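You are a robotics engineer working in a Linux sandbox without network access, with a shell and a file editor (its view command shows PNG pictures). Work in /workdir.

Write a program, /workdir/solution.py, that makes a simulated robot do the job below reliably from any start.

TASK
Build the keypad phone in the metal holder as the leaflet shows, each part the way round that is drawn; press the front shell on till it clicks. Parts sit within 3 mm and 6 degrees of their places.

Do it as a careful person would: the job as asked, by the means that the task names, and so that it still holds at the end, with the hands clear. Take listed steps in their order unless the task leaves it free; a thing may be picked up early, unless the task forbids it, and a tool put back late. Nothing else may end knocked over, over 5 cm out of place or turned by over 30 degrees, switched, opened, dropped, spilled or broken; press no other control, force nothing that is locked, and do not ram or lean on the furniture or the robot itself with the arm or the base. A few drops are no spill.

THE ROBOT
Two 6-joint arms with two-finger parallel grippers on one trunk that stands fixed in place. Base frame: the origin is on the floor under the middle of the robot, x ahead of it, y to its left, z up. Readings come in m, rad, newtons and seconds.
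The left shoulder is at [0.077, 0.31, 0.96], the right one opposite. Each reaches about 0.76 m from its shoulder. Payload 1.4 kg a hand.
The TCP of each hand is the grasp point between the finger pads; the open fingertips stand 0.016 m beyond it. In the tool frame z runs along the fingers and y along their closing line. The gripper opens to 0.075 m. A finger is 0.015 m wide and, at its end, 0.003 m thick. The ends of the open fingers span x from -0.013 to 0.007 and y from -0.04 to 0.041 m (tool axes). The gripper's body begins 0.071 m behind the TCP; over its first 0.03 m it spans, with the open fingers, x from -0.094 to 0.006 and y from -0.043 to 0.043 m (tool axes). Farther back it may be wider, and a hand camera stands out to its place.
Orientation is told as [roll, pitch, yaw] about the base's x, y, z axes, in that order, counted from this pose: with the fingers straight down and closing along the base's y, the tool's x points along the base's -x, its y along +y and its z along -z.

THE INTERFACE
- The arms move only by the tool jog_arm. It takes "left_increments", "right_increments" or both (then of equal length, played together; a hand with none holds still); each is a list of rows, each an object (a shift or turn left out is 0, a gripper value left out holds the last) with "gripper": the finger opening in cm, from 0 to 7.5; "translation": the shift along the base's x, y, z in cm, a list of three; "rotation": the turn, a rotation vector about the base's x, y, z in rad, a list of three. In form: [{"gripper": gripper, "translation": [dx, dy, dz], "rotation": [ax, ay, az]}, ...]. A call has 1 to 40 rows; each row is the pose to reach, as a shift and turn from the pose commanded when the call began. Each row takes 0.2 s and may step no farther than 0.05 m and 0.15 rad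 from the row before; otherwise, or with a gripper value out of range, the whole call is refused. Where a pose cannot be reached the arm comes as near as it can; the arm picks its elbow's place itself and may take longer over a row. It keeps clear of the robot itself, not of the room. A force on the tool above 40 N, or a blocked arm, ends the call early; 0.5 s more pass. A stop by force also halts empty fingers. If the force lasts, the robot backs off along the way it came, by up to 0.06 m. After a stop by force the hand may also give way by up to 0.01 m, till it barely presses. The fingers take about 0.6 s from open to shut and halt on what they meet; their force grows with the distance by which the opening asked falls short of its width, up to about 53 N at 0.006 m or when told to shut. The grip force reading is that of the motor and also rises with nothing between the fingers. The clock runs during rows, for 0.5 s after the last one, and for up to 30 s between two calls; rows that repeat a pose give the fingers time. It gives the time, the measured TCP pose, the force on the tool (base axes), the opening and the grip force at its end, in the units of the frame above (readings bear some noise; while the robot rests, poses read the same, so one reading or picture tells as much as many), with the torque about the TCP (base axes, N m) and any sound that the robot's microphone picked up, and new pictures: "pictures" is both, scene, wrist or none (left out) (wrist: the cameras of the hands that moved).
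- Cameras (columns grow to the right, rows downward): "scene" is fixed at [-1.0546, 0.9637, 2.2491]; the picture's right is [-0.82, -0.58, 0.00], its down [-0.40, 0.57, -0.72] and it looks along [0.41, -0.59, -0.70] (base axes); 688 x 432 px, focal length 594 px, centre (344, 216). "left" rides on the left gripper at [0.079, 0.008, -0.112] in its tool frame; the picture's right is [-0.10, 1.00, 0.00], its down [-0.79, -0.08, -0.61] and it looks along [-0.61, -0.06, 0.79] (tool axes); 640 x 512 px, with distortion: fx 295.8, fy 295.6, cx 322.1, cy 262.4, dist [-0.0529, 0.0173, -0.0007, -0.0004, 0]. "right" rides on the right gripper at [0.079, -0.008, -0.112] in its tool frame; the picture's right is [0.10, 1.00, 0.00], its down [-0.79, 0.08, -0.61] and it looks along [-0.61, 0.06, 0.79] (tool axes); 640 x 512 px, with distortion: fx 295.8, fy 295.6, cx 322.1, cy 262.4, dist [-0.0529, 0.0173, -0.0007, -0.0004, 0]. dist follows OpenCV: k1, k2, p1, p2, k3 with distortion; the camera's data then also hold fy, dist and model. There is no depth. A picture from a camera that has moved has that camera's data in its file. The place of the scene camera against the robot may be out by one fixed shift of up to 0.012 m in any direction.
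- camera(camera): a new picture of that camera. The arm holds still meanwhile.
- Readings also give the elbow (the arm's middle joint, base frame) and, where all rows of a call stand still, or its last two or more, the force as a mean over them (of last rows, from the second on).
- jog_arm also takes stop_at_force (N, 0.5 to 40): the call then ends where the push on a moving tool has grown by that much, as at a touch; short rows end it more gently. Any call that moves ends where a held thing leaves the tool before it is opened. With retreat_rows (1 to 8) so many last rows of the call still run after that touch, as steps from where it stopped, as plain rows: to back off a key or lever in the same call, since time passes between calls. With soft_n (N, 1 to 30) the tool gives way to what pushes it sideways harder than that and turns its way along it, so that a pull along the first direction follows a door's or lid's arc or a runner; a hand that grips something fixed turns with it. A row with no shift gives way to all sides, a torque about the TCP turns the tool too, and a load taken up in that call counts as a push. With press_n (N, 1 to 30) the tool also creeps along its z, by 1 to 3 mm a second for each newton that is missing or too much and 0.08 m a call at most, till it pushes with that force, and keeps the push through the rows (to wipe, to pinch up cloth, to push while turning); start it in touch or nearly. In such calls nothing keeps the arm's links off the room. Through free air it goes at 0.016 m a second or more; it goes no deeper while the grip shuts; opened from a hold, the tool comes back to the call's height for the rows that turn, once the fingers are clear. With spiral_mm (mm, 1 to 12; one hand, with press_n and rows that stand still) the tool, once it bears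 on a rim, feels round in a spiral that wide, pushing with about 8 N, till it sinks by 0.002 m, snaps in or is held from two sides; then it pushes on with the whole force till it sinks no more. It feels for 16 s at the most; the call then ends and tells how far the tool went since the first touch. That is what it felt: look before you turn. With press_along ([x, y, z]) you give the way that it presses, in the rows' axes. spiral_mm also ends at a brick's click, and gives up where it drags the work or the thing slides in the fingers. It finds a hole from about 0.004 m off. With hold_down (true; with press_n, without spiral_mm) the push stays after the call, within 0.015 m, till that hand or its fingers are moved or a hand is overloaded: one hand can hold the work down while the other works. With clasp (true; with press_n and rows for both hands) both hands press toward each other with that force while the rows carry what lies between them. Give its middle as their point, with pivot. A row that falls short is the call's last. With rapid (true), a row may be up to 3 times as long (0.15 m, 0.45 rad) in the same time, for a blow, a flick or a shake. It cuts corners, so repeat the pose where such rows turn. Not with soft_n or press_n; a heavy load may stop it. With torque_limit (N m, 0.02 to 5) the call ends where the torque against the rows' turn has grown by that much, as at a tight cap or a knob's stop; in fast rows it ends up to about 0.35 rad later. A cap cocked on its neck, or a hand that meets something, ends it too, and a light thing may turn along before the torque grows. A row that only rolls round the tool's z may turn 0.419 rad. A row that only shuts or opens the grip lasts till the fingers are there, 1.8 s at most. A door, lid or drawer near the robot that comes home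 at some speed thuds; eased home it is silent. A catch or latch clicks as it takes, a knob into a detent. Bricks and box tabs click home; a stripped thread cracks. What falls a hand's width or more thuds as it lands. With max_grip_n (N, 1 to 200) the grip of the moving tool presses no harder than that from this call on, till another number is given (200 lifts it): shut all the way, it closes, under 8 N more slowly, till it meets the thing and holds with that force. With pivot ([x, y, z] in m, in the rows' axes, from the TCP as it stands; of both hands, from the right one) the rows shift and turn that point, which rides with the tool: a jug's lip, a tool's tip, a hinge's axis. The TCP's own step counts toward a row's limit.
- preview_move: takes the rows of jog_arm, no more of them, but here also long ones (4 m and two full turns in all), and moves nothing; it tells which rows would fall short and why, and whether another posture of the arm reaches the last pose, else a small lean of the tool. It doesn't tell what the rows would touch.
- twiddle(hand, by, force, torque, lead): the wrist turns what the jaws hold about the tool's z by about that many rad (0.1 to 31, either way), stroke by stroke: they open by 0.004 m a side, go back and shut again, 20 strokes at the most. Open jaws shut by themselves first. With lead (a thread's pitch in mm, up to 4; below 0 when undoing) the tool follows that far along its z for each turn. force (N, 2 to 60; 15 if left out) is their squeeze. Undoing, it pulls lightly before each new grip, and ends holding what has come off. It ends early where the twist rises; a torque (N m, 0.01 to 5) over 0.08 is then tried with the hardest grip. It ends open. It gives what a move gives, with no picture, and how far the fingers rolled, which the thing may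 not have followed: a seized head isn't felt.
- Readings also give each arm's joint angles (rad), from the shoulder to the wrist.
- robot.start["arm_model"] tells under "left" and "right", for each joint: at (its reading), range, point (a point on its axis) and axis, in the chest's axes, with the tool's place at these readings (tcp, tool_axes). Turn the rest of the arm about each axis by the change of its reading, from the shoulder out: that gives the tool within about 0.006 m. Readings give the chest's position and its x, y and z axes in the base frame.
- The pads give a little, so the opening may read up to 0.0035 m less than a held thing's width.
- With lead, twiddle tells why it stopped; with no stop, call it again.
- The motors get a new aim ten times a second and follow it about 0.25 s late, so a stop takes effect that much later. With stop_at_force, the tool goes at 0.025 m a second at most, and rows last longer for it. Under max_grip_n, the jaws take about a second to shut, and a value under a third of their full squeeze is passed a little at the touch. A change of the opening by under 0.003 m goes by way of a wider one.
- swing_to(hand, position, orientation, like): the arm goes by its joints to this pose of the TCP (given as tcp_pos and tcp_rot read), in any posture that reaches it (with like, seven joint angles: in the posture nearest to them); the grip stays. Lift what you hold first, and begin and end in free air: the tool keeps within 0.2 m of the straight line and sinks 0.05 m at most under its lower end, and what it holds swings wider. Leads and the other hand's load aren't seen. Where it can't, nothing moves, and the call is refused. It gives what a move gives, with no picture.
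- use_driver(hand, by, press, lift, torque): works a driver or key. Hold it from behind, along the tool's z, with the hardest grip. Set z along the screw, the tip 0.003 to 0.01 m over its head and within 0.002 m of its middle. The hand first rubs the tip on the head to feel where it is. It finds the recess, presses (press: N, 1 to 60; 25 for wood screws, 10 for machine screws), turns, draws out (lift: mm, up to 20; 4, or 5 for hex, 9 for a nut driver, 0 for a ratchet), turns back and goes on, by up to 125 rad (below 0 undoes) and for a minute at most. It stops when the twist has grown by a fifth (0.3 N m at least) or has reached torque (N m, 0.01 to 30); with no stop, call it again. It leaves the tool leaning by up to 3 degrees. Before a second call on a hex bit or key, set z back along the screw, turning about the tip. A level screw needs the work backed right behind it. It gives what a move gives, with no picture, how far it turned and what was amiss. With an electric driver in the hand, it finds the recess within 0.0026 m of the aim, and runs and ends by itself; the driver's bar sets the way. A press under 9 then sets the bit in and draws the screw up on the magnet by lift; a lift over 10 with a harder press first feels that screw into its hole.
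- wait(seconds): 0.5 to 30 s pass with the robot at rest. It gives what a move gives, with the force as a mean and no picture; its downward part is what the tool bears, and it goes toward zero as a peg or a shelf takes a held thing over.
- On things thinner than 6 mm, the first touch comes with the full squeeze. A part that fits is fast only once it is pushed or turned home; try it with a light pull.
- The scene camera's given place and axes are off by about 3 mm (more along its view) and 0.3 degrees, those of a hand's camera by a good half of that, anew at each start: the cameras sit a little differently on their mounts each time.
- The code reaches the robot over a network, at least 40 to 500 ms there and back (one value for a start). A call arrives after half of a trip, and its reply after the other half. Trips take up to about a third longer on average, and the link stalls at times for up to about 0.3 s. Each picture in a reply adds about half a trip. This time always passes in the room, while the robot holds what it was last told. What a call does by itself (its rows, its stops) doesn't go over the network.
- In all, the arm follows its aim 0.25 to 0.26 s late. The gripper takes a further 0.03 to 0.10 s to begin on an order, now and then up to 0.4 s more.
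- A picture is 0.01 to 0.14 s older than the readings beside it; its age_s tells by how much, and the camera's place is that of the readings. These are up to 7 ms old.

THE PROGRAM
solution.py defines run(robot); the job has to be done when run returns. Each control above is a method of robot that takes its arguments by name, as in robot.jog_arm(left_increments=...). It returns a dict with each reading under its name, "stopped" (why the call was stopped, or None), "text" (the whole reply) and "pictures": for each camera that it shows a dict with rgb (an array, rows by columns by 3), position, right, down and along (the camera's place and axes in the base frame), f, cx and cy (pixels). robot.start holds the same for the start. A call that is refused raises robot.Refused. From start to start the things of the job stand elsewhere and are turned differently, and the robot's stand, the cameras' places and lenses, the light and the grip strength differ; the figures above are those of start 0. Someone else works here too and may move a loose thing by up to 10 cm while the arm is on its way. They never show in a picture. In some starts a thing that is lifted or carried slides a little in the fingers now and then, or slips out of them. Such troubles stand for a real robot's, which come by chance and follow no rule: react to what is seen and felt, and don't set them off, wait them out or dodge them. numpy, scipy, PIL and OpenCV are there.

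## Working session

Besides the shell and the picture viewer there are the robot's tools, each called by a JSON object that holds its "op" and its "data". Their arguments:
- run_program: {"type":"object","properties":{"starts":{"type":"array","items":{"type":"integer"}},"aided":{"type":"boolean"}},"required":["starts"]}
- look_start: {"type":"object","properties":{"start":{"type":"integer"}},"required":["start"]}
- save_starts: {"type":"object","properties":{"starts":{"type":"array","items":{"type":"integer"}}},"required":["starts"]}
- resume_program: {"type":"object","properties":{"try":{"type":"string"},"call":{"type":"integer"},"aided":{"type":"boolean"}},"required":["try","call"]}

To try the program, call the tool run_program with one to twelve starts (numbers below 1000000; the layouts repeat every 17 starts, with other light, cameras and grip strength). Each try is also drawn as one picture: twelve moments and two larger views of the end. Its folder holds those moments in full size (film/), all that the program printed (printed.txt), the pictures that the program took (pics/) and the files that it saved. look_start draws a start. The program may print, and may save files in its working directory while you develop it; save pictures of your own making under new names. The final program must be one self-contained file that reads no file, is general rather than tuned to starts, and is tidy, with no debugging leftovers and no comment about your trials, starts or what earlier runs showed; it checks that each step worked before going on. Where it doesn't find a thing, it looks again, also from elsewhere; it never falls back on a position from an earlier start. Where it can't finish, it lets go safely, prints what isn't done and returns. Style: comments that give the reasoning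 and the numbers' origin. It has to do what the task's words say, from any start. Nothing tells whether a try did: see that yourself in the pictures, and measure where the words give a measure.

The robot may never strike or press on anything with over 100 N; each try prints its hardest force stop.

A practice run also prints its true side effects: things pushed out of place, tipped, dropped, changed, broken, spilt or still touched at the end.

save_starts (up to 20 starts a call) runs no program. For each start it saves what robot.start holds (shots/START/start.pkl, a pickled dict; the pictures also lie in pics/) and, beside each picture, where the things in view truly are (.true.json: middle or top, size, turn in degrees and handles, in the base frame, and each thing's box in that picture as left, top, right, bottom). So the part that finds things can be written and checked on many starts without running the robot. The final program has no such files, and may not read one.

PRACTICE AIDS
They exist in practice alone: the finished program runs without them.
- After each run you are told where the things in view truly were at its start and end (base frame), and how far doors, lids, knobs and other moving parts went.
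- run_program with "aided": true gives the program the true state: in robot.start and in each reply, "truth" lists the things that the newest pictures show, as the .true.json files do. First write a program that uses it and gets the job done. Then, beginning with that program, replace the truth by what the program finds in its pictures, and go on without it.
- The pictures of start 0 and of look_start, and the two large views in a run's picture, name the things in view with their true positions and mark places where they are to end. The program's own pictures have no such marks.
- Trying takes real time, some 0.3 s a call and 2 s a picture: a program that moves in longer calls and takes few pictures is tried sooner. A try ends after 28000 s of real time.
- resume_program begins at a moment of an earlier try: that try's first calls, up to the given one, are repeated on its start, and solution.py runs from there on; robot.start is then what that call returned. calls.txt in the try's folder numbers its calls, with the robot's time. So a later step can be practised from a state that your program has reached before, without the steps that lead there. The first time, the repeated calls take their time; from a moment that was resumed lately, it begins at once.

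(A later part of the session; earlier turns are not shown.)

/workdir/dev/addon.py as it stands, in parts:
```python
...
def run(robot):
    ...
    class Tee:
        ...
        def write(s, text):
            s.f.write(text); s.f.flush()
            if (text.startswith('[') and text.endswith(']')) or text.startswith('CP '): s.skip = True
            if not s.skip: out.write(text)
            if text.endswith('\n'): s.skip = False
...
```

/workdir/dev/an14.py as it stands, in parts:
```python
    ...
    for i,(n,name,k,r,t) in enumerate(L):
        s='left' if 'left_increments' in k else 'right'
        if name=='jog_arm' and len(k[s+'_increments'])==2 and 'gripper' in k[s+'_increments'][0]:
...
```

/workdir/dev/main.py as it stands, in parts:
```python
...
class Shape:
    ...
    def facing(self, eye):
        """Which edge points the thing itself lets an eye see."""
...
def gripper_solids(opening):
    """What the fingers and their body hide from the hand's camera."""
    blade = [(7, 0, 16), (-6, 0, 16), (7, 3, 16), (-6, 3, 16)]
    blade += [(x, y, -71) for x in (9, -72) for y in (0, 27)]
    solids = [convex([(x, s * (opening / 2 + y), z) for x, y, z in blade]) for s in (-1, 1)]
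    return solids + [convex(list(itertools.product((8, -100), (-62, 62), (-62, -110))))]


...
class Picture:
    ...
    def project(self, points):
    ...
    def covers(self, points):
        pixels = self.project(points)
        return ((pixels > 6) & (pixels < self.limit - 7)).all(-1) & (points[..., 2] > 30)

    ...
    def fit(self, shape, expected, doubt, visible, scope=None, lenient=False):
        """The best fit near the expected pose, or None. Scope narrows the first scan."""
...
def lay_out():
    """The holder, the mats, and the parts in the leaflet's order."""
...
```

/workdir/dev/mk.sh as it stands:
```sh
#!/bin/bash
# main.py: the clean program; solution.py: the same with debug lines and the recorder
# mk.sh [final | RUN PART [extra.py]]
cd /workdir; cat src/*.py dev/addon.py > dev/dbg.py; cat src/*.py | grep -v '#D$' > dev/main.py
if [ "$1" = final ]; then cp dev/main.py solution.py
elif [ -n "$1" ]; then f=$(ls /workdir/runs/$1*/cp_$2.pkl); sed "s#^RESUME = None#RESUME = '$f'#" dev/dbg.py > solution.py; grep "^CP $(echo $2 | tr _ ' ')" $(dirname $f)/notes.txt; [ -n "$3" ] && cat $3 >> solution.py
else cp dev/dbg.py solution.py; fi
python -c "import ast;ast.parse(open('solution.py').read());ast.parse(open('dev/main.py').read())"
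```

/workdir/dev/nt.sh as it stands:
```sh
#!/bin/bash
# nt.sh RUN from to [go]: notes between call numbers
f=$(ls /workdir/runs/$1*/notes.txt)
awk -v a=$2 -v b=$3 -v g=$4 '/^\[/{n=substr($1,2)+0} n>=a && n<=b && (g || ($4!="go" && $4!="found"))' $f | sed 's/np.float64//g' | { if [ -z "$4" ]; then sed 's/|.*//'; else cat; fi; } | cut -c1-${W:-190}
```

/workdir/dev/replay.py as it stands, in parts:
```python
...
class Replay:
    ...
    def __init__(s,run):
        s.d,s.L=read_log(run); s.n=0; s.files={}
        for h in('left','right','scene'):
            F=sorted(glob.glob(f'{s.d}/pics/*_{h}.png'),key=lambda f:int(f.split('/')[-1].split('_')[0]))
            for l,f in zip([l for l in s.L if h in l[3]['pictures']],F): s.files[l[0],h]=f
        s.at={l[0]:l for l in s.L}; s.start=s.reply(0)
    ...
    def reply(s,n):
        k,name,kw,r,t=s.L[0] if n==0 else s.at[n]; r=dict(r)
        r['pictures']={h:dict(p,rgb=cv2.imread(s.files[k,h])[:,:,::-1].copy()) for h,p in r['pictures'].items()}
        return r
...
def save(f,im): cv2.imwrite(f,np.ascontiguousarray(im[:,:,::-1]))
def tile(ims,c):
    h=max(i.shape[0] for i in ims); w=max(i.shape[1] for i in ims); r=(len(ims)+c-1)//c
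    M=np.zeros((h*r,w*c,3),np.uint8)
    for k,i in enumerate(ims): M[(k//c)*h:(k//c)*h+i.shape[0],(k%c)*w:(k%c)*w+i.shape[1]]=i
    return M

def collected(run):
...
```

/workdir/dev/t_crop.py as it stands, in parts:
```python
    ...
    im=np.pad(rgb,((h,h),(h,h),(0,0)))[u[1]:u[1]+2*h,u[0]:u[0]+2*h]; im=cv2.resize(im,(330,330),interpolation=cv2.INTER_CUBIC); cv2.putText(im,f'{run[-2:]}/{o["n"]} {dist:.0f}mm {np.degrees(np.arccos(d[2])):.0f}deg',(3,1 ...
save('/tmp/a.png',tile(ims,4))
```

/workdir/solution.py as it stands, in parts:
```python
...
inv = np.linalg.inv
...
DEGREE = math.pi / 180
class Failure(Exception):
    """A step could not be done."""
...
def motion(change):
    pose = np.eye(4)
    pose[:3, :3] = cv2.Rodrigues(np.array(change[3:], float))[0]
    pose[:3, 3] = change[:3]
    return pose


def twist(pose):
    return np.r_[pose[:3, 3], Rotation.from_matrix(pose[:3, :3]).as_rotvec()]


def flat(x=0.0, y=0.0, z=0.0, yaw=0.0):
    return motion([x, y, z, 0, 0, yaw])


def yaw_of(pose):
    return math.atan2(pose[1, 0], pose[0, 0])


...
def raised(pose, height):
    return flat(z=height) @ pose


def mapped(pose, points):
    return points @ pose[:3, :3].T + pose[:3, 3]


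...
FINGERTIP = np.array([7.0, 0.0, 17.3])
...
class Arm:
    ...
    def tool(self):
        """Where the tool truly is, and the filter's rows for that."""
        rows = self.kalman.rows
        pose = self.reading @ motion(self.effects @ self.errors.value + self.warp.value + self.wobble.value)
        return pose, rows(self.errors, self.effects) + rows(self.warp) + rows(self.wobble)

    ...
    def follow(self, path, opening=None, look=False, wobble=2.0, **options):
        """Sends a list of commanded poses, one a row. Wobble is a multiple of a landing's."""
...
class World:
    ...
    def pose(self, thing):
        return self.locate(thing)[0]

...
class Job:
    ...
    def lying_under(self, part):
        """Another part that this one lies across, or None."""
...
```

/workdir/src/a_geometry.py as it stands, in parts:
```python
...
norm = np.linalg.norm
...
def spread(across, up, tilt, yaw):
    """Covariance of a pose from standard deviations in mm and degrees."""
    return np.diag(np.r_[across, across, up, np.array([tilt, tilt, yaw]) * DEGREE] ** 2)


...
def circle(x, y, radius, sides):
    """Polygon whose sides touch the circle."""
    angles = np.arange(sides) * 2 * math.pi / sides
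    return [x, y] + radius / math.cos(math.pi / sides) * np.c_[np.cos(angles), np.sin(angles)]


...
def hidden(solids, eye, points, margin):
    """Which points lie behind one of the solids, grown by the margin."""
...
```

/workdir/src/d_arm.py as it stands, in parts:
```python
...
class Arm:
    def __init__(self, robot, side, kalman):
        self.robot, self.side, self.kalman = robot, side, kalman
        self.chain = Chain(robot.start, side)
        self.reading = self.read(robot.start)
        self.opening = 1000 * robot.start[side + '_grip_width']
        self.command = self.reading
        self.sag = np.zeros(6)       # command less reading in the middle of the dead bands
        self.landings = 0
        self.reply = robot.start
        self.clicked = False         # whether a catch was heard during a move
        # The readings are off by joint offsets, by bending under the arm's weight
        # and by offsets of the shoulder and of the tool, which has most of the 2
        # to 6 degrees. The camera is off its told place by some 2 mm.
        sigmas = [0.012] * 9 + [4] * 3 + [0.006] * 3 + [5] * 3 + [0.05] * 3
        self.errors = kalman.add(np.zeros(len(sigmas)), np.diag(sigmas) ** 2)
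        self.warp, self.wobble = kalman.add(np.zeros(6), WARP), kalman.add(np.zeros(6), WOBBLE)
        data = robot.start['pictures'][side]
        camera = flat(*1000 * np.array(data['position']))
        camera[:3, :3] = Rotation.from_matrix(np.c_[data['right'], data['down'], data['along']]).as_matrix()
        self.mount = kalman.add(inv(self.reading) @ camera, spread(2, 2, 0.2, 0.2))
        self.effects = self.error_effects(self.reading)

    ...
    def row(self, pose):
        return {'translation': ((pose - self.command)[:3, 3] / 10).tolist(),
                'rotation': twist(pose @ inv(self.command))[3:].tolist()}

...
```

```bash
cd /workdir/dev; for s in 20 16; do echo == $s; W=200 bash nt.sh 021_start$s 0 140 | grep -v "hover\|down" | head -36; done; python - <<'E'
from replay import *
ims=[]
for run in('021_start20','021_start16'):
    r=Replay(run); k=0
    for l in r.L:
        rows=l[2].get('right_increments') or l[2].get('left_increments') or []
        if len(rows)==30 and l[1]=='jog_arm' and abs(rows[5]['translation'][2]+0.9)<0.35 and k<3:
            k+=1; h=list(l[3]['pictures'])[0]; print(run,l[0],l[3]['stopped'])
            im=cv2.imread(r.files[l[0],h])[:,:,::-1].copy(); cv2.putText(im,f'{run[-2:]}/{l[0]}',(5,20),0,.7,(255,255,255),2); ims.append(im)
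save('/tmp/a.png',tile(ims,3))
E
```

```text
== 20
CP rear shell call 21
[23 75s r] PLAN rear shell right lean 10 tip 0.6 width 52.0 gaps (4.5, 4.5) to holder 0 yaw 87 cost 0.7 
[29 95s r] shut 51.6 52.0 14.2 
[30 101s r] slid [-0.07 -1.84  1.95 -0.1   0.03  0.  ] 0 
Trying again: the main board has come up with the rear shell.
[31 105s r] at [ 0.35 -0.73 14.5 ] 0.87 [0.24 0.33 0.31] [0.2, -0.1, 1.1] 
[32 108s r] at [ 0.66 -0.59  2.99] 0.99 [0.21 0.28 0.27] [0.6, 0.4, 1.4] 
[33 110s r] slid [-0.01 -1.96  2.1  -0.13  0.04  0.  ] 0 
[33 110s r] TOUCH [3.13 0.49 0.62 3.26] [-1.1, -1.0, 5.9] 
[33 110s r] at [0.7  0.17 0.86] 0.74 [0.23 0.29 0.14] [-1.1, -1.0, 5.9] 
[38 115s r] PLAN rear shell right lean 15 tip 0.6 width 52.0 gaps (4.5, 4.5) to holder 0 yaw 87 cost 1.0 
[45 135s r] shut 51.6 52.0 11.1 
Trying again: the main board has come up with the rear shell.
[47 145s r] at [-1.73 -1.33 14.56] 2.35 [0.23 0.35 0.3 ] [-0.1, -0.9, 0.1] 
[48 148s r] at [ 0.52 -0.99  3.94] 1.25 [0.26 0.33 0.32] [0.7, 0.8, 1.0] 
[49 151s r] TOUCH [ 0.63 -0.35 -0.5   0.48] [-1.5, -2.0, 4.2] 
[49 151s r] at [-0.02 -1.28  0.23] 1.37 [0.2  0.27 0.13] [-1.5, -2.0, 4.2] 
[54 155s r] PLAN rear shell right lean 5 tip 0.6 width 52.0 gaps (4.5, 4.5) to holder 0 yaw 86 cost 1.1 
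[63 183s r] shut 51.6 52.0 13.2 
Trying again: the main board has come up with the rear shell.
[65 193s r] at [ 0.01 -1.65 14.87] 1.73 [0.22 0.3  0.33] [0.8, 0.0, 0.9] 
[66 196s r] at [ 0.26 -0.07  3.17] 0.4 [0.19 0.28 0.3 ] [-1.2, 0.2, 0.2] 
[67 198s r] TOUCH [-0.06 -0.93 -0.75  0.12] [-0.8, -2.5, 3.4] 
[67 198s r] at [-0.28 -0.7   0.13] 0.87 [0.19 0.24 0.13] [-0.8, -2.5, 3.4] 
[72 203s r] PLAN rear shell right lean 20 tip 0.6 width 52.0 gaps (4.5, 4.5) to holder 0 yaw 86 cost 1.3 
[80 227s r] shut 51.3 52.0 14.9 
Trying again: the main board has come up with the rear shell.
[82 236s r] at [ 1.05 -0.62 13.94] 1.25 [0.3  0.37 0.36] [0.1, -0.9, 1.5] 
[83 240s r] at [-0.68 -0.43  3.7 ] 0.91 [0.27 0.32 0.32] [0.8, 0.0, 0.6] 
[84 242s r] unseen 
[84 242s r] TOUCH [-2.4  -1.8  -1.94 -2.55] [-0.2, -0.5, 3.1] 
[84 242s r] unseen 
[84 242s r] at [ 0.86 -0.28 -0.43] 0.94 [0.2  0.26 0.13] [-0.2, -0.5, 3.1] 
[89 246s r] PLAN rear shell right lean 10 tip 0.6 width 52.0 gaps (4.5, 4.5) to holder 0 yaw 84 cost 1.4 
[96 267s r] shut 51.3 52.0 16.1 
Trying again: the main board has come up with the rear shell.
== 16
CP rear shell call 18
[21 82s r] PLAN rear shell left lean 30 tip 1.4 width 52.0 gaps (4.5, 4.5) to holder 0 yaw -88 cost 3.5 
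[35 135s l] PLAN rear shell right lean 25 tip 6 width 50 gaps (4.5, 4.5) to holder 0 yaw -87 cost 4.4 
[41 158s r] shut 47.3 50 14.4 
[42 164s r] slid [ 1.05 -0.41 15.41 -0.26 -0.04  0.02] 0 
Trying again: the main board has come up with the rear shell.
[51 182s r] PLAN rear shell right lean 15 tip 0.6 width 52.0 gaps (4.5, 4.5) to holder 0 yaw -86 cost 1.3 
Trying again: the rear shell is not where it was.
[55 192s r] PLAN rear shell right lean 15 tip 1.4 width 52.0 gaps (2.5, 4.5) to holder 0 yaw -86 cost 3.4 
[63 219s r] shut 51.0 52.0 14.4 
Trying again: stopped in row 10 (right hand): the held thing left the tool; the commanded pose is now the measured one.
[70 230s r] PLAN rear shell right lean 10 tip 0.6 width 52.0 gaps (4.5, 4.5) to holder 0 yaw -86 cost 2.0 
Trying again: the rear shell is not where it was.
[74 238s r] PLAN rear shell right lean 10 tip 1.4 width 52.0 gaps (4.5, 4.5) to holder 0 yaw -90 cost 3.4 
[80 256s r] shut 51.2 52.0 11.0 
Trying again: stopped in row 10 (right hand): the held thing left the tool; the commanded pose is now the measured one.
[88 275s r] PLAN rear shell left lean 35 tip 0.6 width 52.0 gaps (4.5, 4.5) to holder 0 yaw -89 cost 2.4 
Trying again: the rear shell is not where it was.
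Giving up: too many setbacks. Not done: fitting the rear shell, fitting the battery, fitting the torch, fitting the loudspeaker, fitting the motor, fitting the rear camera, fitting the main board, fit
021_start20 30 None
021_start20 46 None
021_start20 64 None
021_start16 42 None
021_start16 64 stopped in row 10 (right hand): the held thing left the tool; the commanded pose is now the measured one
021_start16 81 stopped in row 10 (right hand): the held thing left the tool; the commanded pose is now the measured one
```

View /tmp/a.png

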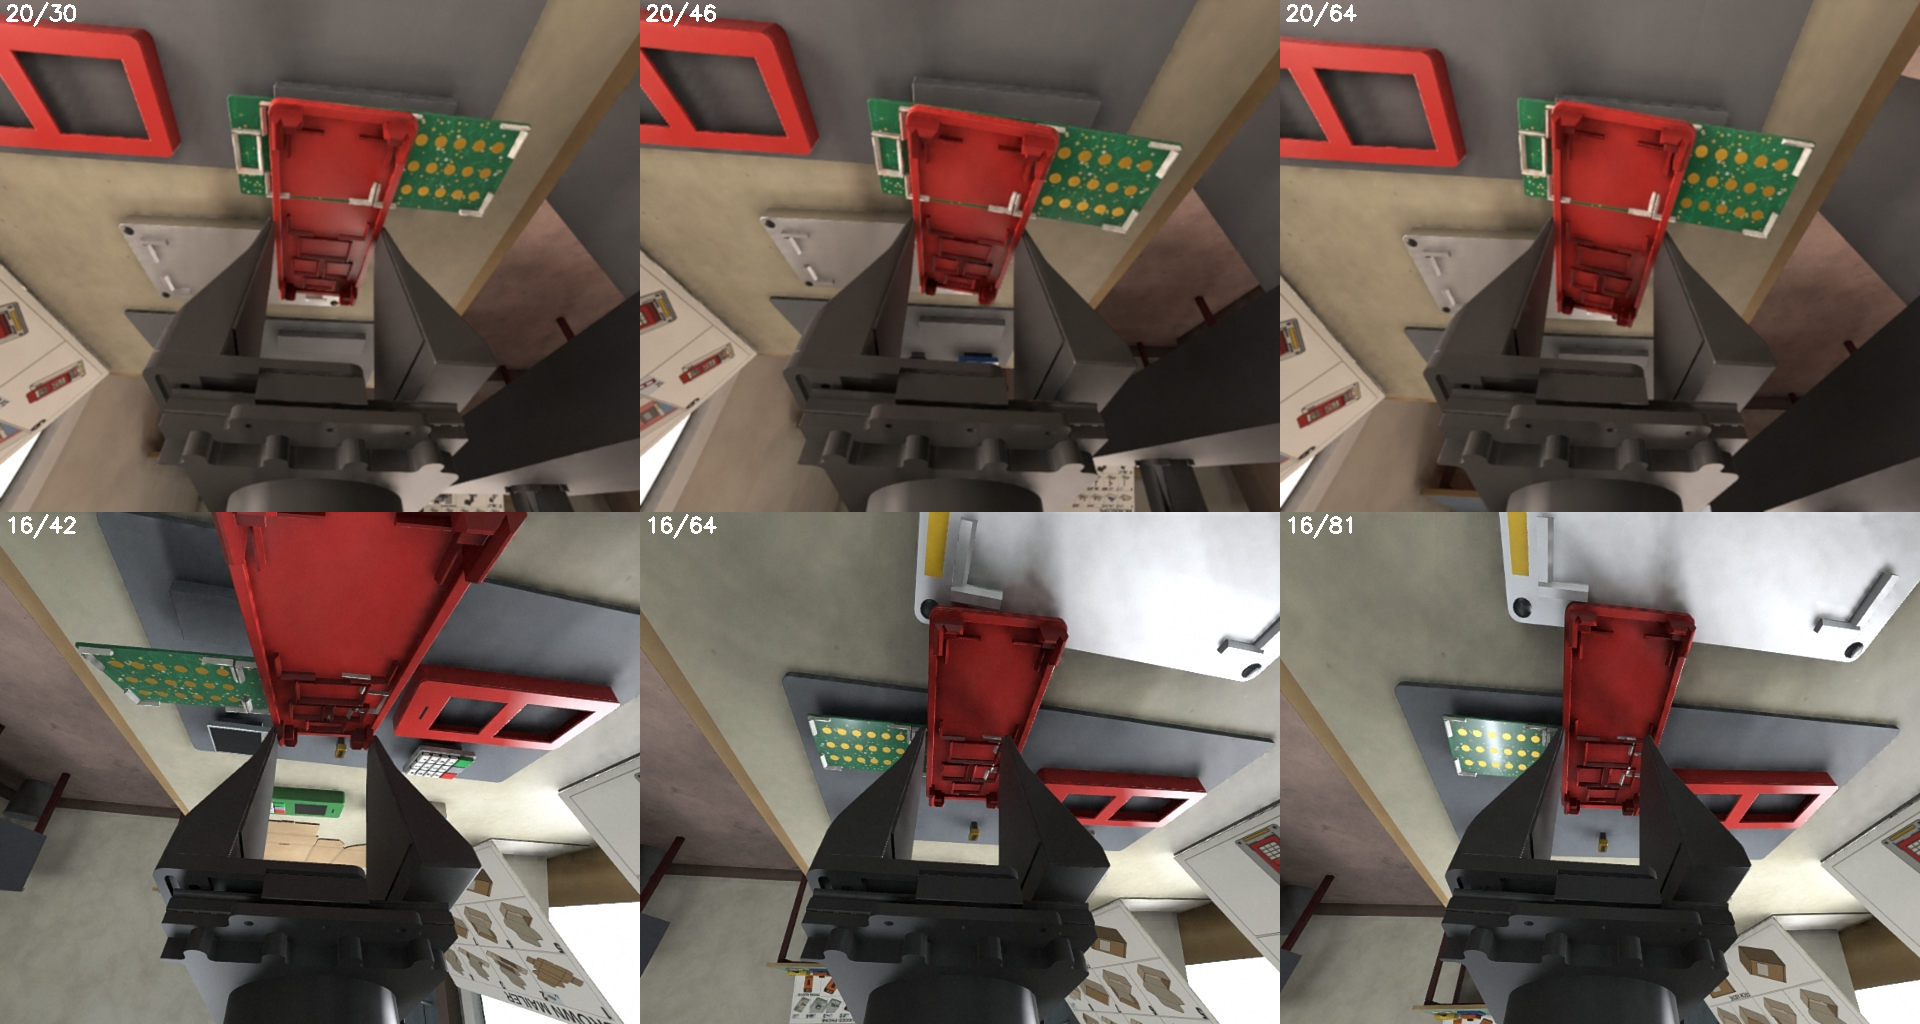

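```bash
cd /workdir/dev; cat > x_peel.py <<'E'

GRIP_FORCE = 200
_adv = Job.advance
def advance(self, part):
    under = self.lying_under(part)
    rel = inv(self.world.pose(part)) @ self.world.pose(under)
    print('under at', rel[:3, 3].round(1), round(yaw_of(rel) / DEGREE))
    for g in part.grips:
        g.cost += 0.2 * abs(mapped(g.pose, FINGERTIP)[1] - rel[1, 3])
    _adv(self, part)
Job.advance = advance
def peel(self, part, under):
    arm, world = part.hand, self.world
    side = np.sign((inv(world.pose(part)) @ world.pose(under))[0, 3])
    edge = inv(arm.tool()[0]) @ world.pose(part) @ flat(side * part.shape.size[0] / 2)
    start, r0 = arm.command, arm.reading
    for a, b in itertools.pairwise(STAGES):
        arm.follow([raised(start @ edge @ motion([0, 0, 0, 0, side * roll * DEGREE, 0]) @ inv(edge), h) for roll, h in np.linspace(a, b, 5)[1:]], look=True)
        e = twist(inv(r0 @ edge) @ arm.reading @ edge)
        print(self.robot.n, b, arm.reply[arm.side + '_ft_force'], arm.reply[arm.side + '_wrist_torque'], round(arm.opening, 1), 'edge', e[:3].round(1), (e[3:] / DEGREE).round(1))
    Job.withdraw = lambda s: None
    raise Failure('stop')
Job.peel = peel
LIMIT = 0
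STAGES = [(0, 0), (0, -10), (5, -15), (10, -18), (15, -18), (20, -18), (20, 0), (20, 16), (0, 28)]
E
bash mk.sh 021_start20 rear_shell x_peel.py 2>&1 | tail -1; cd ..; grep -c "def peel" solution.py; cat dev/x_peel.py >> solution.py; grep -c "def peel" solution.py
```

```text
cat: x_peel.py: No such file or directory
1
2
```

{"op": "resume_program", "data": {"try": "021_start20", "call": 21}}

```text
start 20: the program ran to its end; ended at 134 s after 21 calls; force stops 0; side effects: keypad rear is still touched; picture: runs/022_start20/film.png
truly, at the start (base frame, m): rear shell middle [0.346, -0.048, 0.759], turned -3.0 degrees; small battery middle [0.315, 0.24, 0.755], turned 90.0 degrees; loudspeaker middle [0.395, 0.24, 0.755], turned 0.0 degrees; rear camera middle [0.45, 0.24, 0.755], turned -90.0 degrees; vibration motor middle [0.505, 0.24, 0.755], turned -90.0 degrees; torch module middle [0.465, 0.155, 0.755], turned 0.0 degrees; main board middle [0.33, -0.087, 0.754], turned -92.0 degrees; display module middle [0.307, -0.181, 0.754], turned 88.0 degrees; earpiece middle [0.382, -0.183, 0.754], turned -92.0 degrees; keypad middle [0.462, -0.186, 0.756], turned -92.0 degrees; front shell middle [0.485, -0.095, 0.75], turned -92.0 degrees; parts rest middle [0.408, -0.139, 0.746], turned -92.0 degrees; mended phone middle [0.355, -0.31, 0.748], turned -86.0 degrees; boxed charger middle [0.495, -0.31, 0.749], turned -95.0 degrees; brown mailer left inner wall middle [0.355, -0.431, 0.741], turned to -0.0 degrees (shut 90.0, open 0.0); parts rest middle [0.405, 0.195, 0.746], turned -90.0 degrees
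truly, at the end (base frame, m): rear shell middle [0.343, -0.047, 0.789], turned -2.0 degrees; small battery middle [0.315, 0.24, 0.755], turned 90.0 degrees; loudspeaker middle [0.395, 0.24, 0.755], turned 0.0 degrees; rear camera middle [0.45, 0.24, 0.755], turned -90.0 degrees; vibration motor middle [0.505, 0.24, 0.755], turned -90.0 degrees; torch module middle [0.465, 0.155, 0.755], turned 0.0 degrees; main board middle [0.327, -0.086, 0.783], turned -91.0 degrees; display module middle [0.307, -0.181, 0.754], turned 88.0 degrees; earpiece middle [0.382, -0.183, 0.754], turned -92.0 degrees; keypad middle [0.462, -0.186, 0.756], turned -92.0 degrees; front shell middle [0.485, -0.094, 0.75], turned -92.0 degrees; parts rest middle [0.408, -0.139, 0.746], turned -92.0 degrees; mended phone middle [0.355, -0.31, 0.748], turned -86.0 degrees; boxed charger middle [0.495, -0.31, 0.749], turned -95.0 degrees; parts rest middle [0.405, 0.195, 0.746], turned -90.0 degrees; brown mailer left inner wall middle [0.355, -0.431, 0.741], turned to -0.0 degrees (shut 90.0, open 0.0)
truly, parts that move: brown mailer left inner wall turns from 90 (shut) to 0 (open) degrees: -0 at the start, -0 to -0 on the way, -0 at the end; brown mailer left front ear turns from 90 (shut) to 0 (open) degrees: -0 at the start, -0 to -0 on the way, -0 at the end; brown mailer left wall top turns from 90 (shut) to 0 (open) degrees: -0 at the start, -0 to -0 on the way, -0 at the end; brown mailer left outer wall turns from 90 (shut) to 0 (open) degrees: -0 at the start, -0 to -0 on the way, -0 at the end
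resumed 75.0 75.0 under at 35 (0, -10) 36 (5, -15) 37 (10, -18) 38 (15, -18) 39 (20, -18) 40 (20, 0) 41 (20, 16) 42 (0, 28) Giving up: stop. Not done: fitting the rear shell, fitting the battery, fitting the torch, fitting the loudspeaker, fitting the motor, fitting the rear camera, fitting the main board, fitting the earpiece, fitting the display, fitting the keypad, fitting the front shell, pressing the front shell on.
real seconds 93
```

```bash
cd /workdir/dev; sed -i 's#cat \$3 >> solution.py#cat dev/$3 >> solution.py#' mk.sh; sed -i "s/if (text.startswith('\[') and text.endswith('\]')) or/if (text.startswith('[') and text.endswith(('l]', 'r]'))) or/" addon.py; cut -c1-200 ../runs/022_start20/notes.txt | sed 's/|.*//' | grep -v " go "; cat > pics.py <<'E'
"""pics.py RUN n1,n2 [x0,y0,x1,y1 scale cols]"""
from replay import *
r=Replay(sys.argv[1]); ims=[]; box=list(map(int,sys.argv[3].split(','))) if len(sys.argv)>3 else [0,0,640,512]; k=float(sys.argv[4]) if len(sys.argv)>4 else 1
for n in map(int,sys.argv[2].split(',')):
    for h in('left','right','scene'):
        if (n,h) in r.files:
            im=cv2.imread(r.files[n,h])[box[1]:box[3],box[0]:box[2],::-1]; im=cv2.resize(im,None,fx=k,fy=k,interpolation=cv2.INTER_CUBIC); cv2.putText(im,str(n),(5,20),0,.7,(255,255,255),2); ims.append(im)
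save('/tmp/a.png',tile(ims,int(sys.argv[5]) if len(sys.argv)>5 else 3))
E
python pics.py 022_start20 35,37,38,39,40,42 180,150,500,380 1.7
```

```text
resumed 75.0 75.0 [-0.1 -0.1 -0.2]
CP rear shell call 21
under at [-14.4 -39.4  -1.3] -89
[23 75s r] PLAN rear shell right lean 10 tip 6 width 50 gaps (4.5, 4.5) to holder 0 yaw 87 cost 7.6 
[26 99s r] hover [1.14 0.1  0.38] 
[27 102s r] down [1.52 0.2  0.36] 
[28 106s r] down [0.57 0.63 0.9 ] 
[29 110s r] down [0.6  0.78 0.93] 
[30 113s r] down [0.71 0.74 1.07] 
[31 117s r] down [0.41 1.05 0.87] 
[32 120s r] down [0.17 0.47 0.15] 
[34 123s r] shut 46.7 50 56.8 
35 (0, -10) [0.2, -0.5, 8.1] [-0.04, 0.43, 0.03] 46.7 edge [-0.  -0.1 -0.5] [-0.   0.1 -0. ]
36 (5, -15) [0.4, -1.5, 14.1] [0.0, 0.87, 0.1] 46.7 edge [-0.2  0.4  1.6] [ 0.3 -4.4  0. ]
37 (10, -18) [-1.4, -1.7, 16.9] [0.0, 1.03, 0.08] 46.7 edge [0.5 1.1 0.7] [ 0.4 -9.4 -0.1]
38 (15, -18) [-1.5, -3.0, 20.6] [0.05, 1.19, 0.13] 46.7 edge [0.6 1.3 1. ] [  0.1 -14.6   0.3]
39 (20, -18) [-5.2, -4.8, 23.6] [0.08, 1.37, 0.09] 46.7 edge [1.7 1.1 3.5] [ -0.2 -20.3   0. ]
40 (20, 0) [-0.6, 0.4, 7.5] [-0.03, 0.44, 0.04] 46.7 edge [1.3 1.5 4.3] [ -0.1 -20.3   0.2]
41 (20, 16) [-1.4, -1.9, -1.2] [0.0, -0.03, 0.01] 46.7 edge [-1.4 -1.5  9.2] [ -0.5 -19.9   0.1]
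42 (0, 28) [2.9, 4.5, -1.3] [-0.11, -0.03, -0.06] 47.0 edge [-1.9 -0.1 24.7] [ 0.1 -0.2  0.3]
Giving up: stop. Not done: fitting the rear shell, fitting the battery, fitting the torch, fitting the loudspeaker, fitting the motor, fitting the rear camera, fitting the main board, fitting the earp
```

View /tmp/a.png

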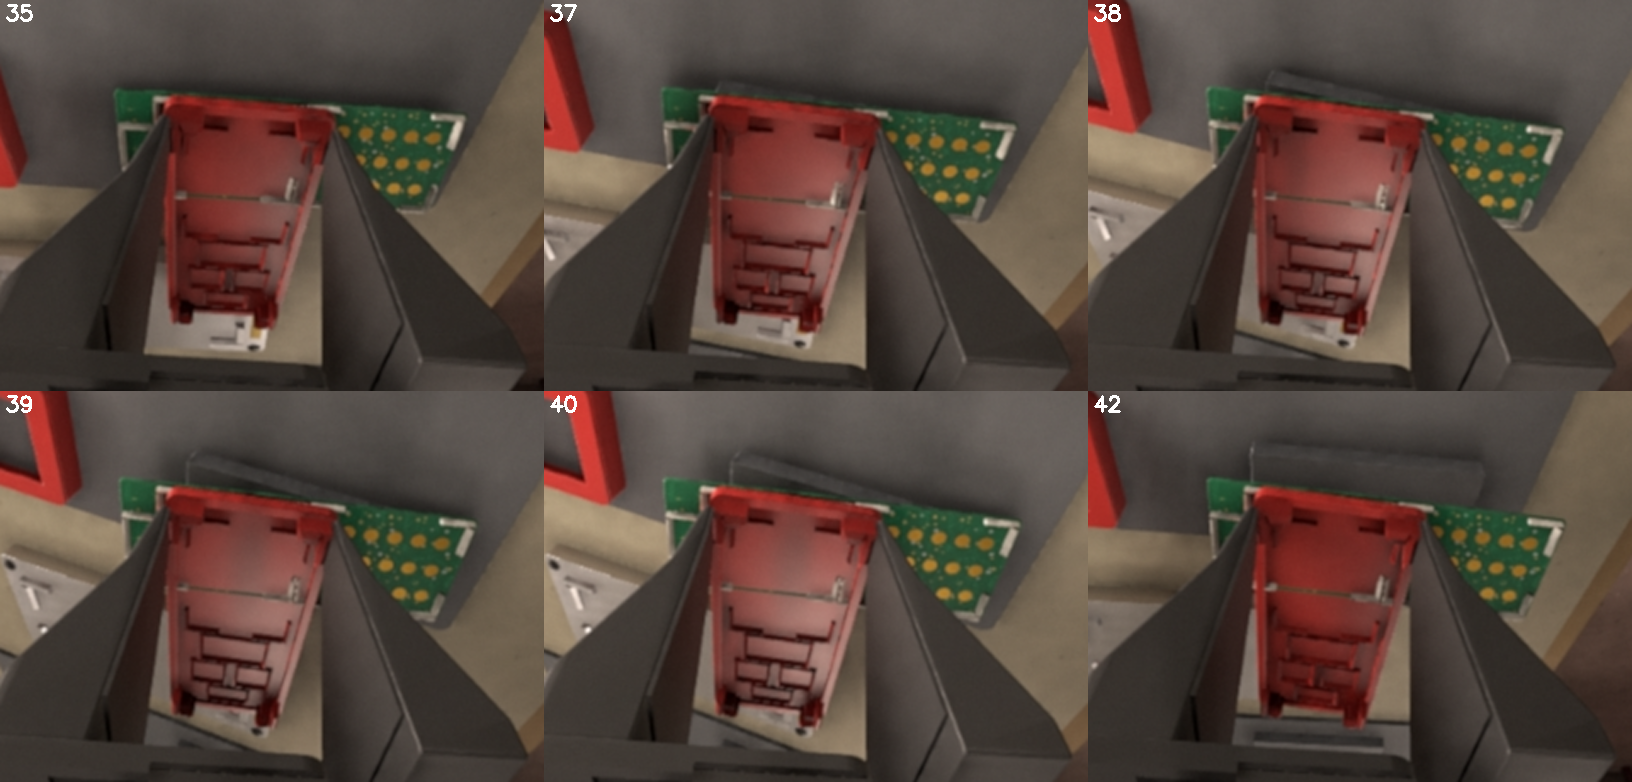

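```bash
cd /workdir/dev; cat > t_rel.py <<'E'
from replay import *; from dbg import *
run=sys.argv[1]; r=Replay(run); C=collected(run); o=[c for c in C if c['n']<=int(sys.argv[2])][-1]
parts={p.name:p for p in lay_out()[2]}; Q={k:inv(o['cam'])@o['things'][k][0] for k in('rear shell','main board')}
ims=[]
for n in [o['n']]+list(map(int,sys.argv[3].split(','))):
    rep=r.reply(n); pic=Picture(rep['pictures'][o['side']]); opening=1000*rep[o['side']+'_grip_width']; sh={}
    im=cv2.resize(pic.rgb.astype(np.uint8),None,fx=2,fy=2,interpolation=cv2.INTER_CUBIC)
    for k in Q:
        s=parts[k].shape
        def visible(q):
            pts=mapped(q,s.points); v=s.facing(inv(q)[:3,3])&pic.covers(pts); pts*=1-2/norm(pts,axis=1,keepdims=True)
            v&=~hidden(gripper_solids(opening),o['mount'][:3,3],mapped(o['mount'],pts),1.5)
            if k=='main board': fr=inv(Q['rear shell']); v&=~hidden(parts['rear shell'].shape.solids,fr[:3,3],mapped(fr,pts),1)
            return np.flatnonzero(v)
        f=pic.fit(s,Q[k],spread(2,2,3,2),visible)
        if f:
            Q[k]=f.pose; sh[k]=round(f.share,2)
            for i in f.shown: cv2.circle(im,tuple(np.round(pic.project(mapped(f.pose,s.points[i:i+1]))[0]*2+.5).astype(int).tolist()),1,(0,255,0) if i in f.found else (255,0,255),-1)
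    rel=inv(Q['rear shell'])@Q['main board']
    print(n,sh,'board in shell',rel[:3,3].round(2),(Rotation.from_matrix(rel[:3,:3]).as_euler('ZYX')/DEGREE).round(2))
    ims.append(im[200:760,300:1100])
save('/tmp/a.png',tile(ims[:6],2))
E
python t_rel.py 022_start20 32 35,36,37,38,39,40,41,42; python pics.py 022_start20 26,32,35,39 220,180,440,350 4 2
```

```text
32 {'rear shell': 0.66, 'main board': 0.86} board in shell [-14.33 -36.93  -3.57] [-88.49   1.15  -0.03]
35 {'rear shell': 0.68, 'main board': 0.99} board in shell [-13.99 -38.27  -3.34] [-88.95   7.07  -0.26]
36 {'rear shell': 0.71, 'main board': 0.99} board in shell [-14.15 -37.81  -3.45] [-88.68   7.55  -0.18]
37 {'rear shell': 0.79, 'main board': 0.99} board in shell [-13.89 -38.19  -3.  ] [-88.43   7.26  -0.87]
38 {'rear shell': 0.73, 'main board': 0.82} board in shell [-13.91 -37.4   -4.22] [-88.7    7.88   0.07]
39 {'rear shell': 0.75, 'main board': 0.94} board in shell [-13.68 -37.49  -4.01] [-88.2    7.49  -0.32]
40 {'rear shell': 0.75, 'main board': 0.97} board in shell [-13.68 -37.49  -4.01] [-88.22   7.5   -0.22]
41 {'rear shell': 0.74, 'main board': 0.94} board in shell [-13.63 -37.47  -4.09] [-88.2    7.71  -0.28]
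42 {'rear shell': 0.64, 'main board': 0.95} board in shell [-13.84 -39.39  -1.42] [-88.52   7.27   0.66]
```

View /tmp/a.png

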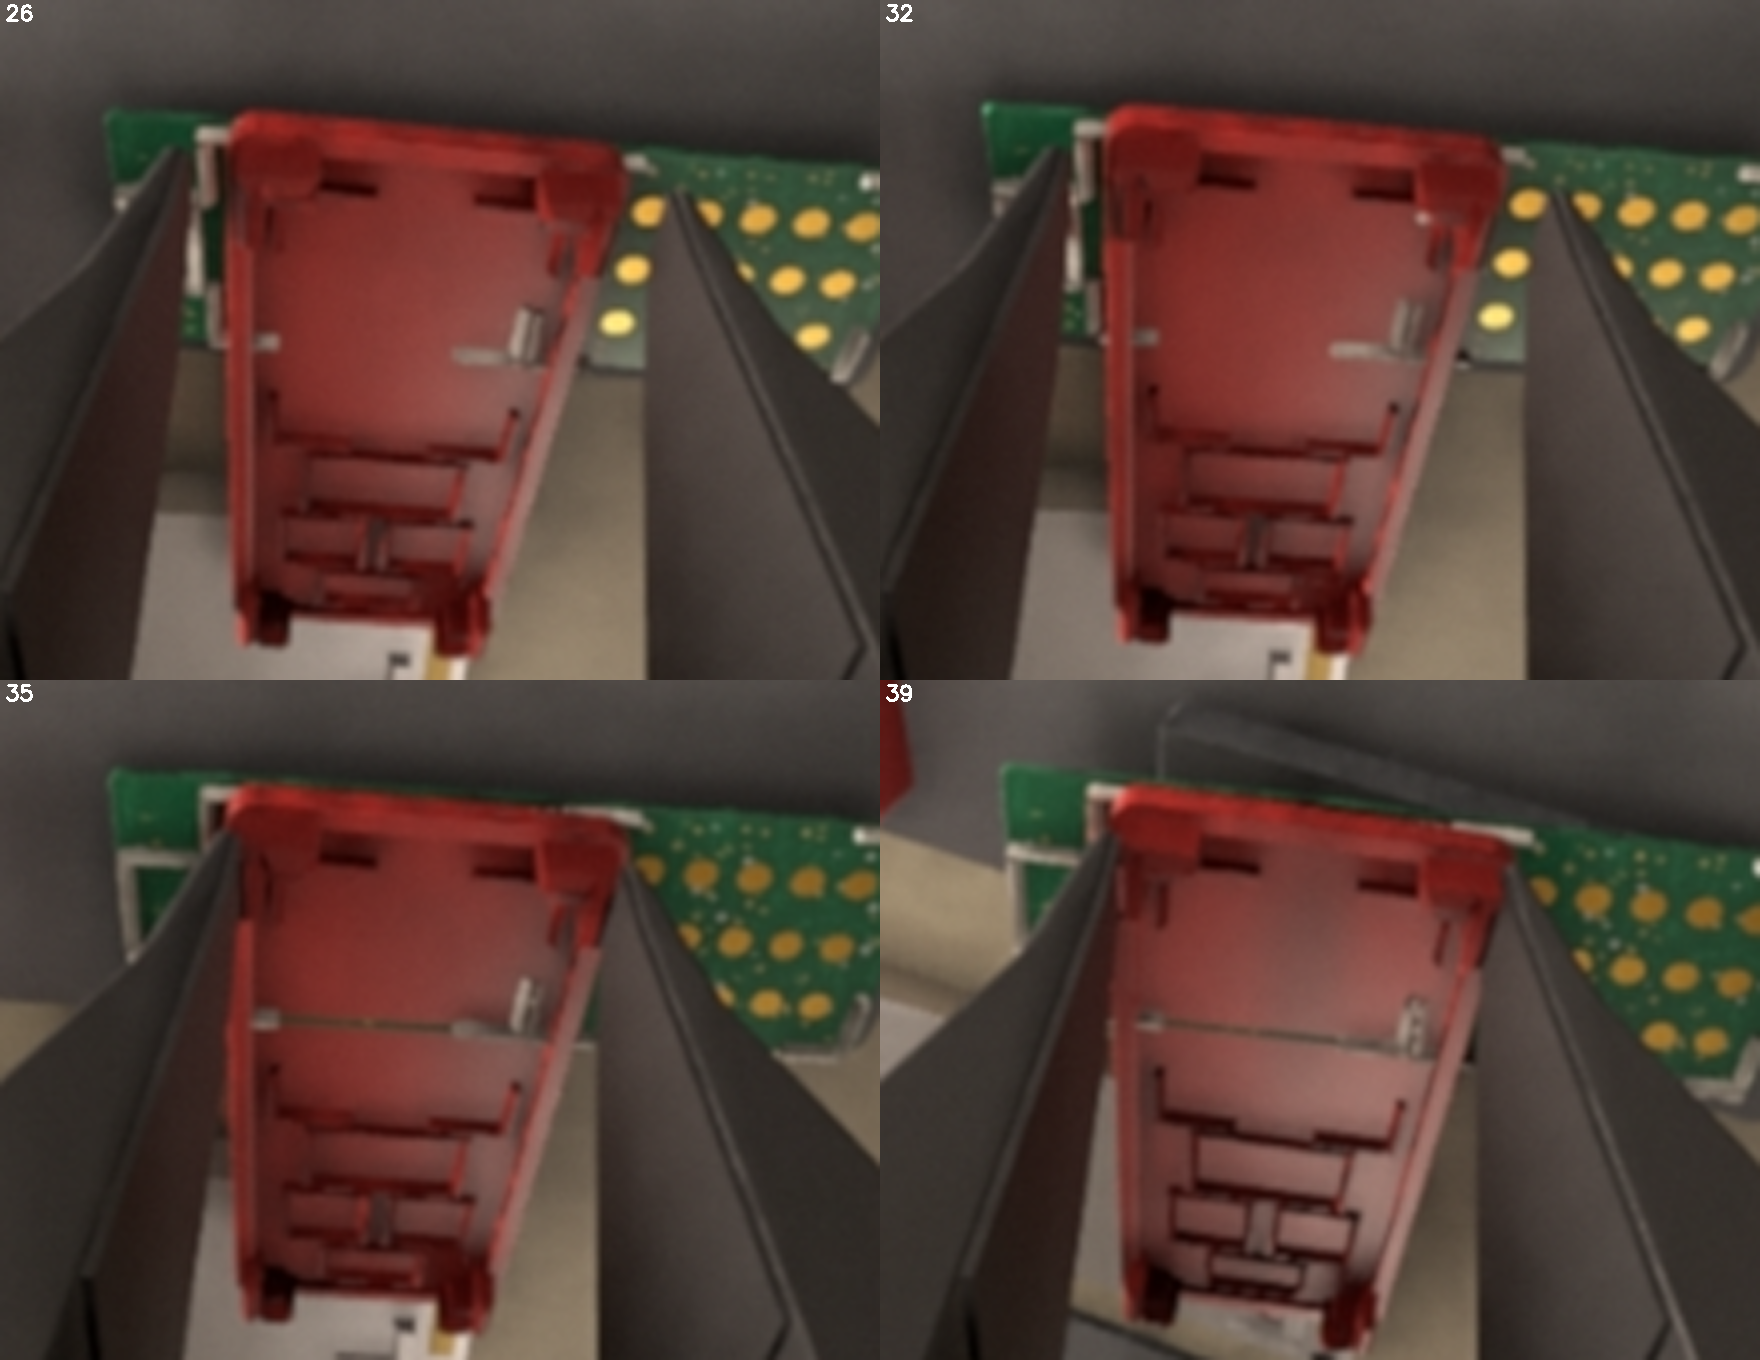

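```bash
cd /workdir/dev; python t_rel.py 021_start20 27 30,31,32,33,37,39,40,41,42,43,46,47,48,49,53 2>&1 | cut -c1-150; echo; python t_rel.py 021_start16 39 42,43,44 2>&1 | cut -c1-150;  python t_rel.py 021_start16 61 64 2>&1 | cut -c1-150;  python t_rel.py 021_start16 78 81 2>&1 | cut -c1-150; python pics.py 021_start16 38,42,61,78 200,150,460,330 3.4 2
```

```text
27 {'rear shell': 0.9, 'main board': 0.94} board in shell [-14.57 -38.93  -1.83] [-88.94   1.55   0.67]
30 {'rear shell': 0.79, 'main board': 0.95} board in shell [-14.34 -38.86  -2.74] [-88.87   7.5    0.53]
31 {'rear shell': 0.72, 'main board': 0.96} board in shell [-14.39 -38.49  -3.13] [-88.8    7.37   0.45]
32 {'rear shell': 0.73, 'main board': 0.94} board in shell [-14.4  -38.46  -3.09] [-88.8    7.53   0.2 ]
33 {'rear shell': 0.75, 'main board': 0.93} board in shell [-14.39 -38.67  -2.93] [-88.82   7.43   0.47]
Traceback (most recent call last):
  File "/workdir/dev/t_rel.py", line 6, in <module>
    rep=r.reply(n); pic=Picture(rep['pictures'][o['side']]); opening=1000*rep[o['side']+'_grip_width']; sh={}
                                ~~~~~~~~~~~~~~~^^^^^^^^^^^
KeyError: 'right'

39 {'rear shell': 0.8, 'main board': 0.93} board in shell [31.74 18.87 -1.31] [86.63  0.04  0.76]
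42 {'rear shell': 0.42, 'main board': 0.25} board in shell [31.15 20.25 -4.4 ] [91.12 -9.68 -1.72]
43 {'rear shell': 0.44, 'main board': 0.28} board in shell [30.48 16.76 -4.94] [ 87.37 -16.9   -0.21]
44 {'rear shell': 0.82, 'main board': 0.27} board in shell [28.83 20.83 -8.83] [ 85.78 -19.01   1.28]
61 {'rear shell': 0.83, 'main board': 0.85} board in shell [31.68 18.77 -1.36] [86.5   0.23  0.44]
64 {'rear shell': 0.89, 'main board': 0.88} board in shell [31.75 19.29 -1.7 ] [86.83  0.19  0.61]
78 {'rear shell': 0.86, 'main board': 0.57} board in shell [39.68 19.   -2.5 ] [86.72 -0.32  0.64]
81 {'rear shell': 0.91, 'main board': 0.63} board in shell [39.26 18.54 -1.19] [86.88  0.37  0.33]
```

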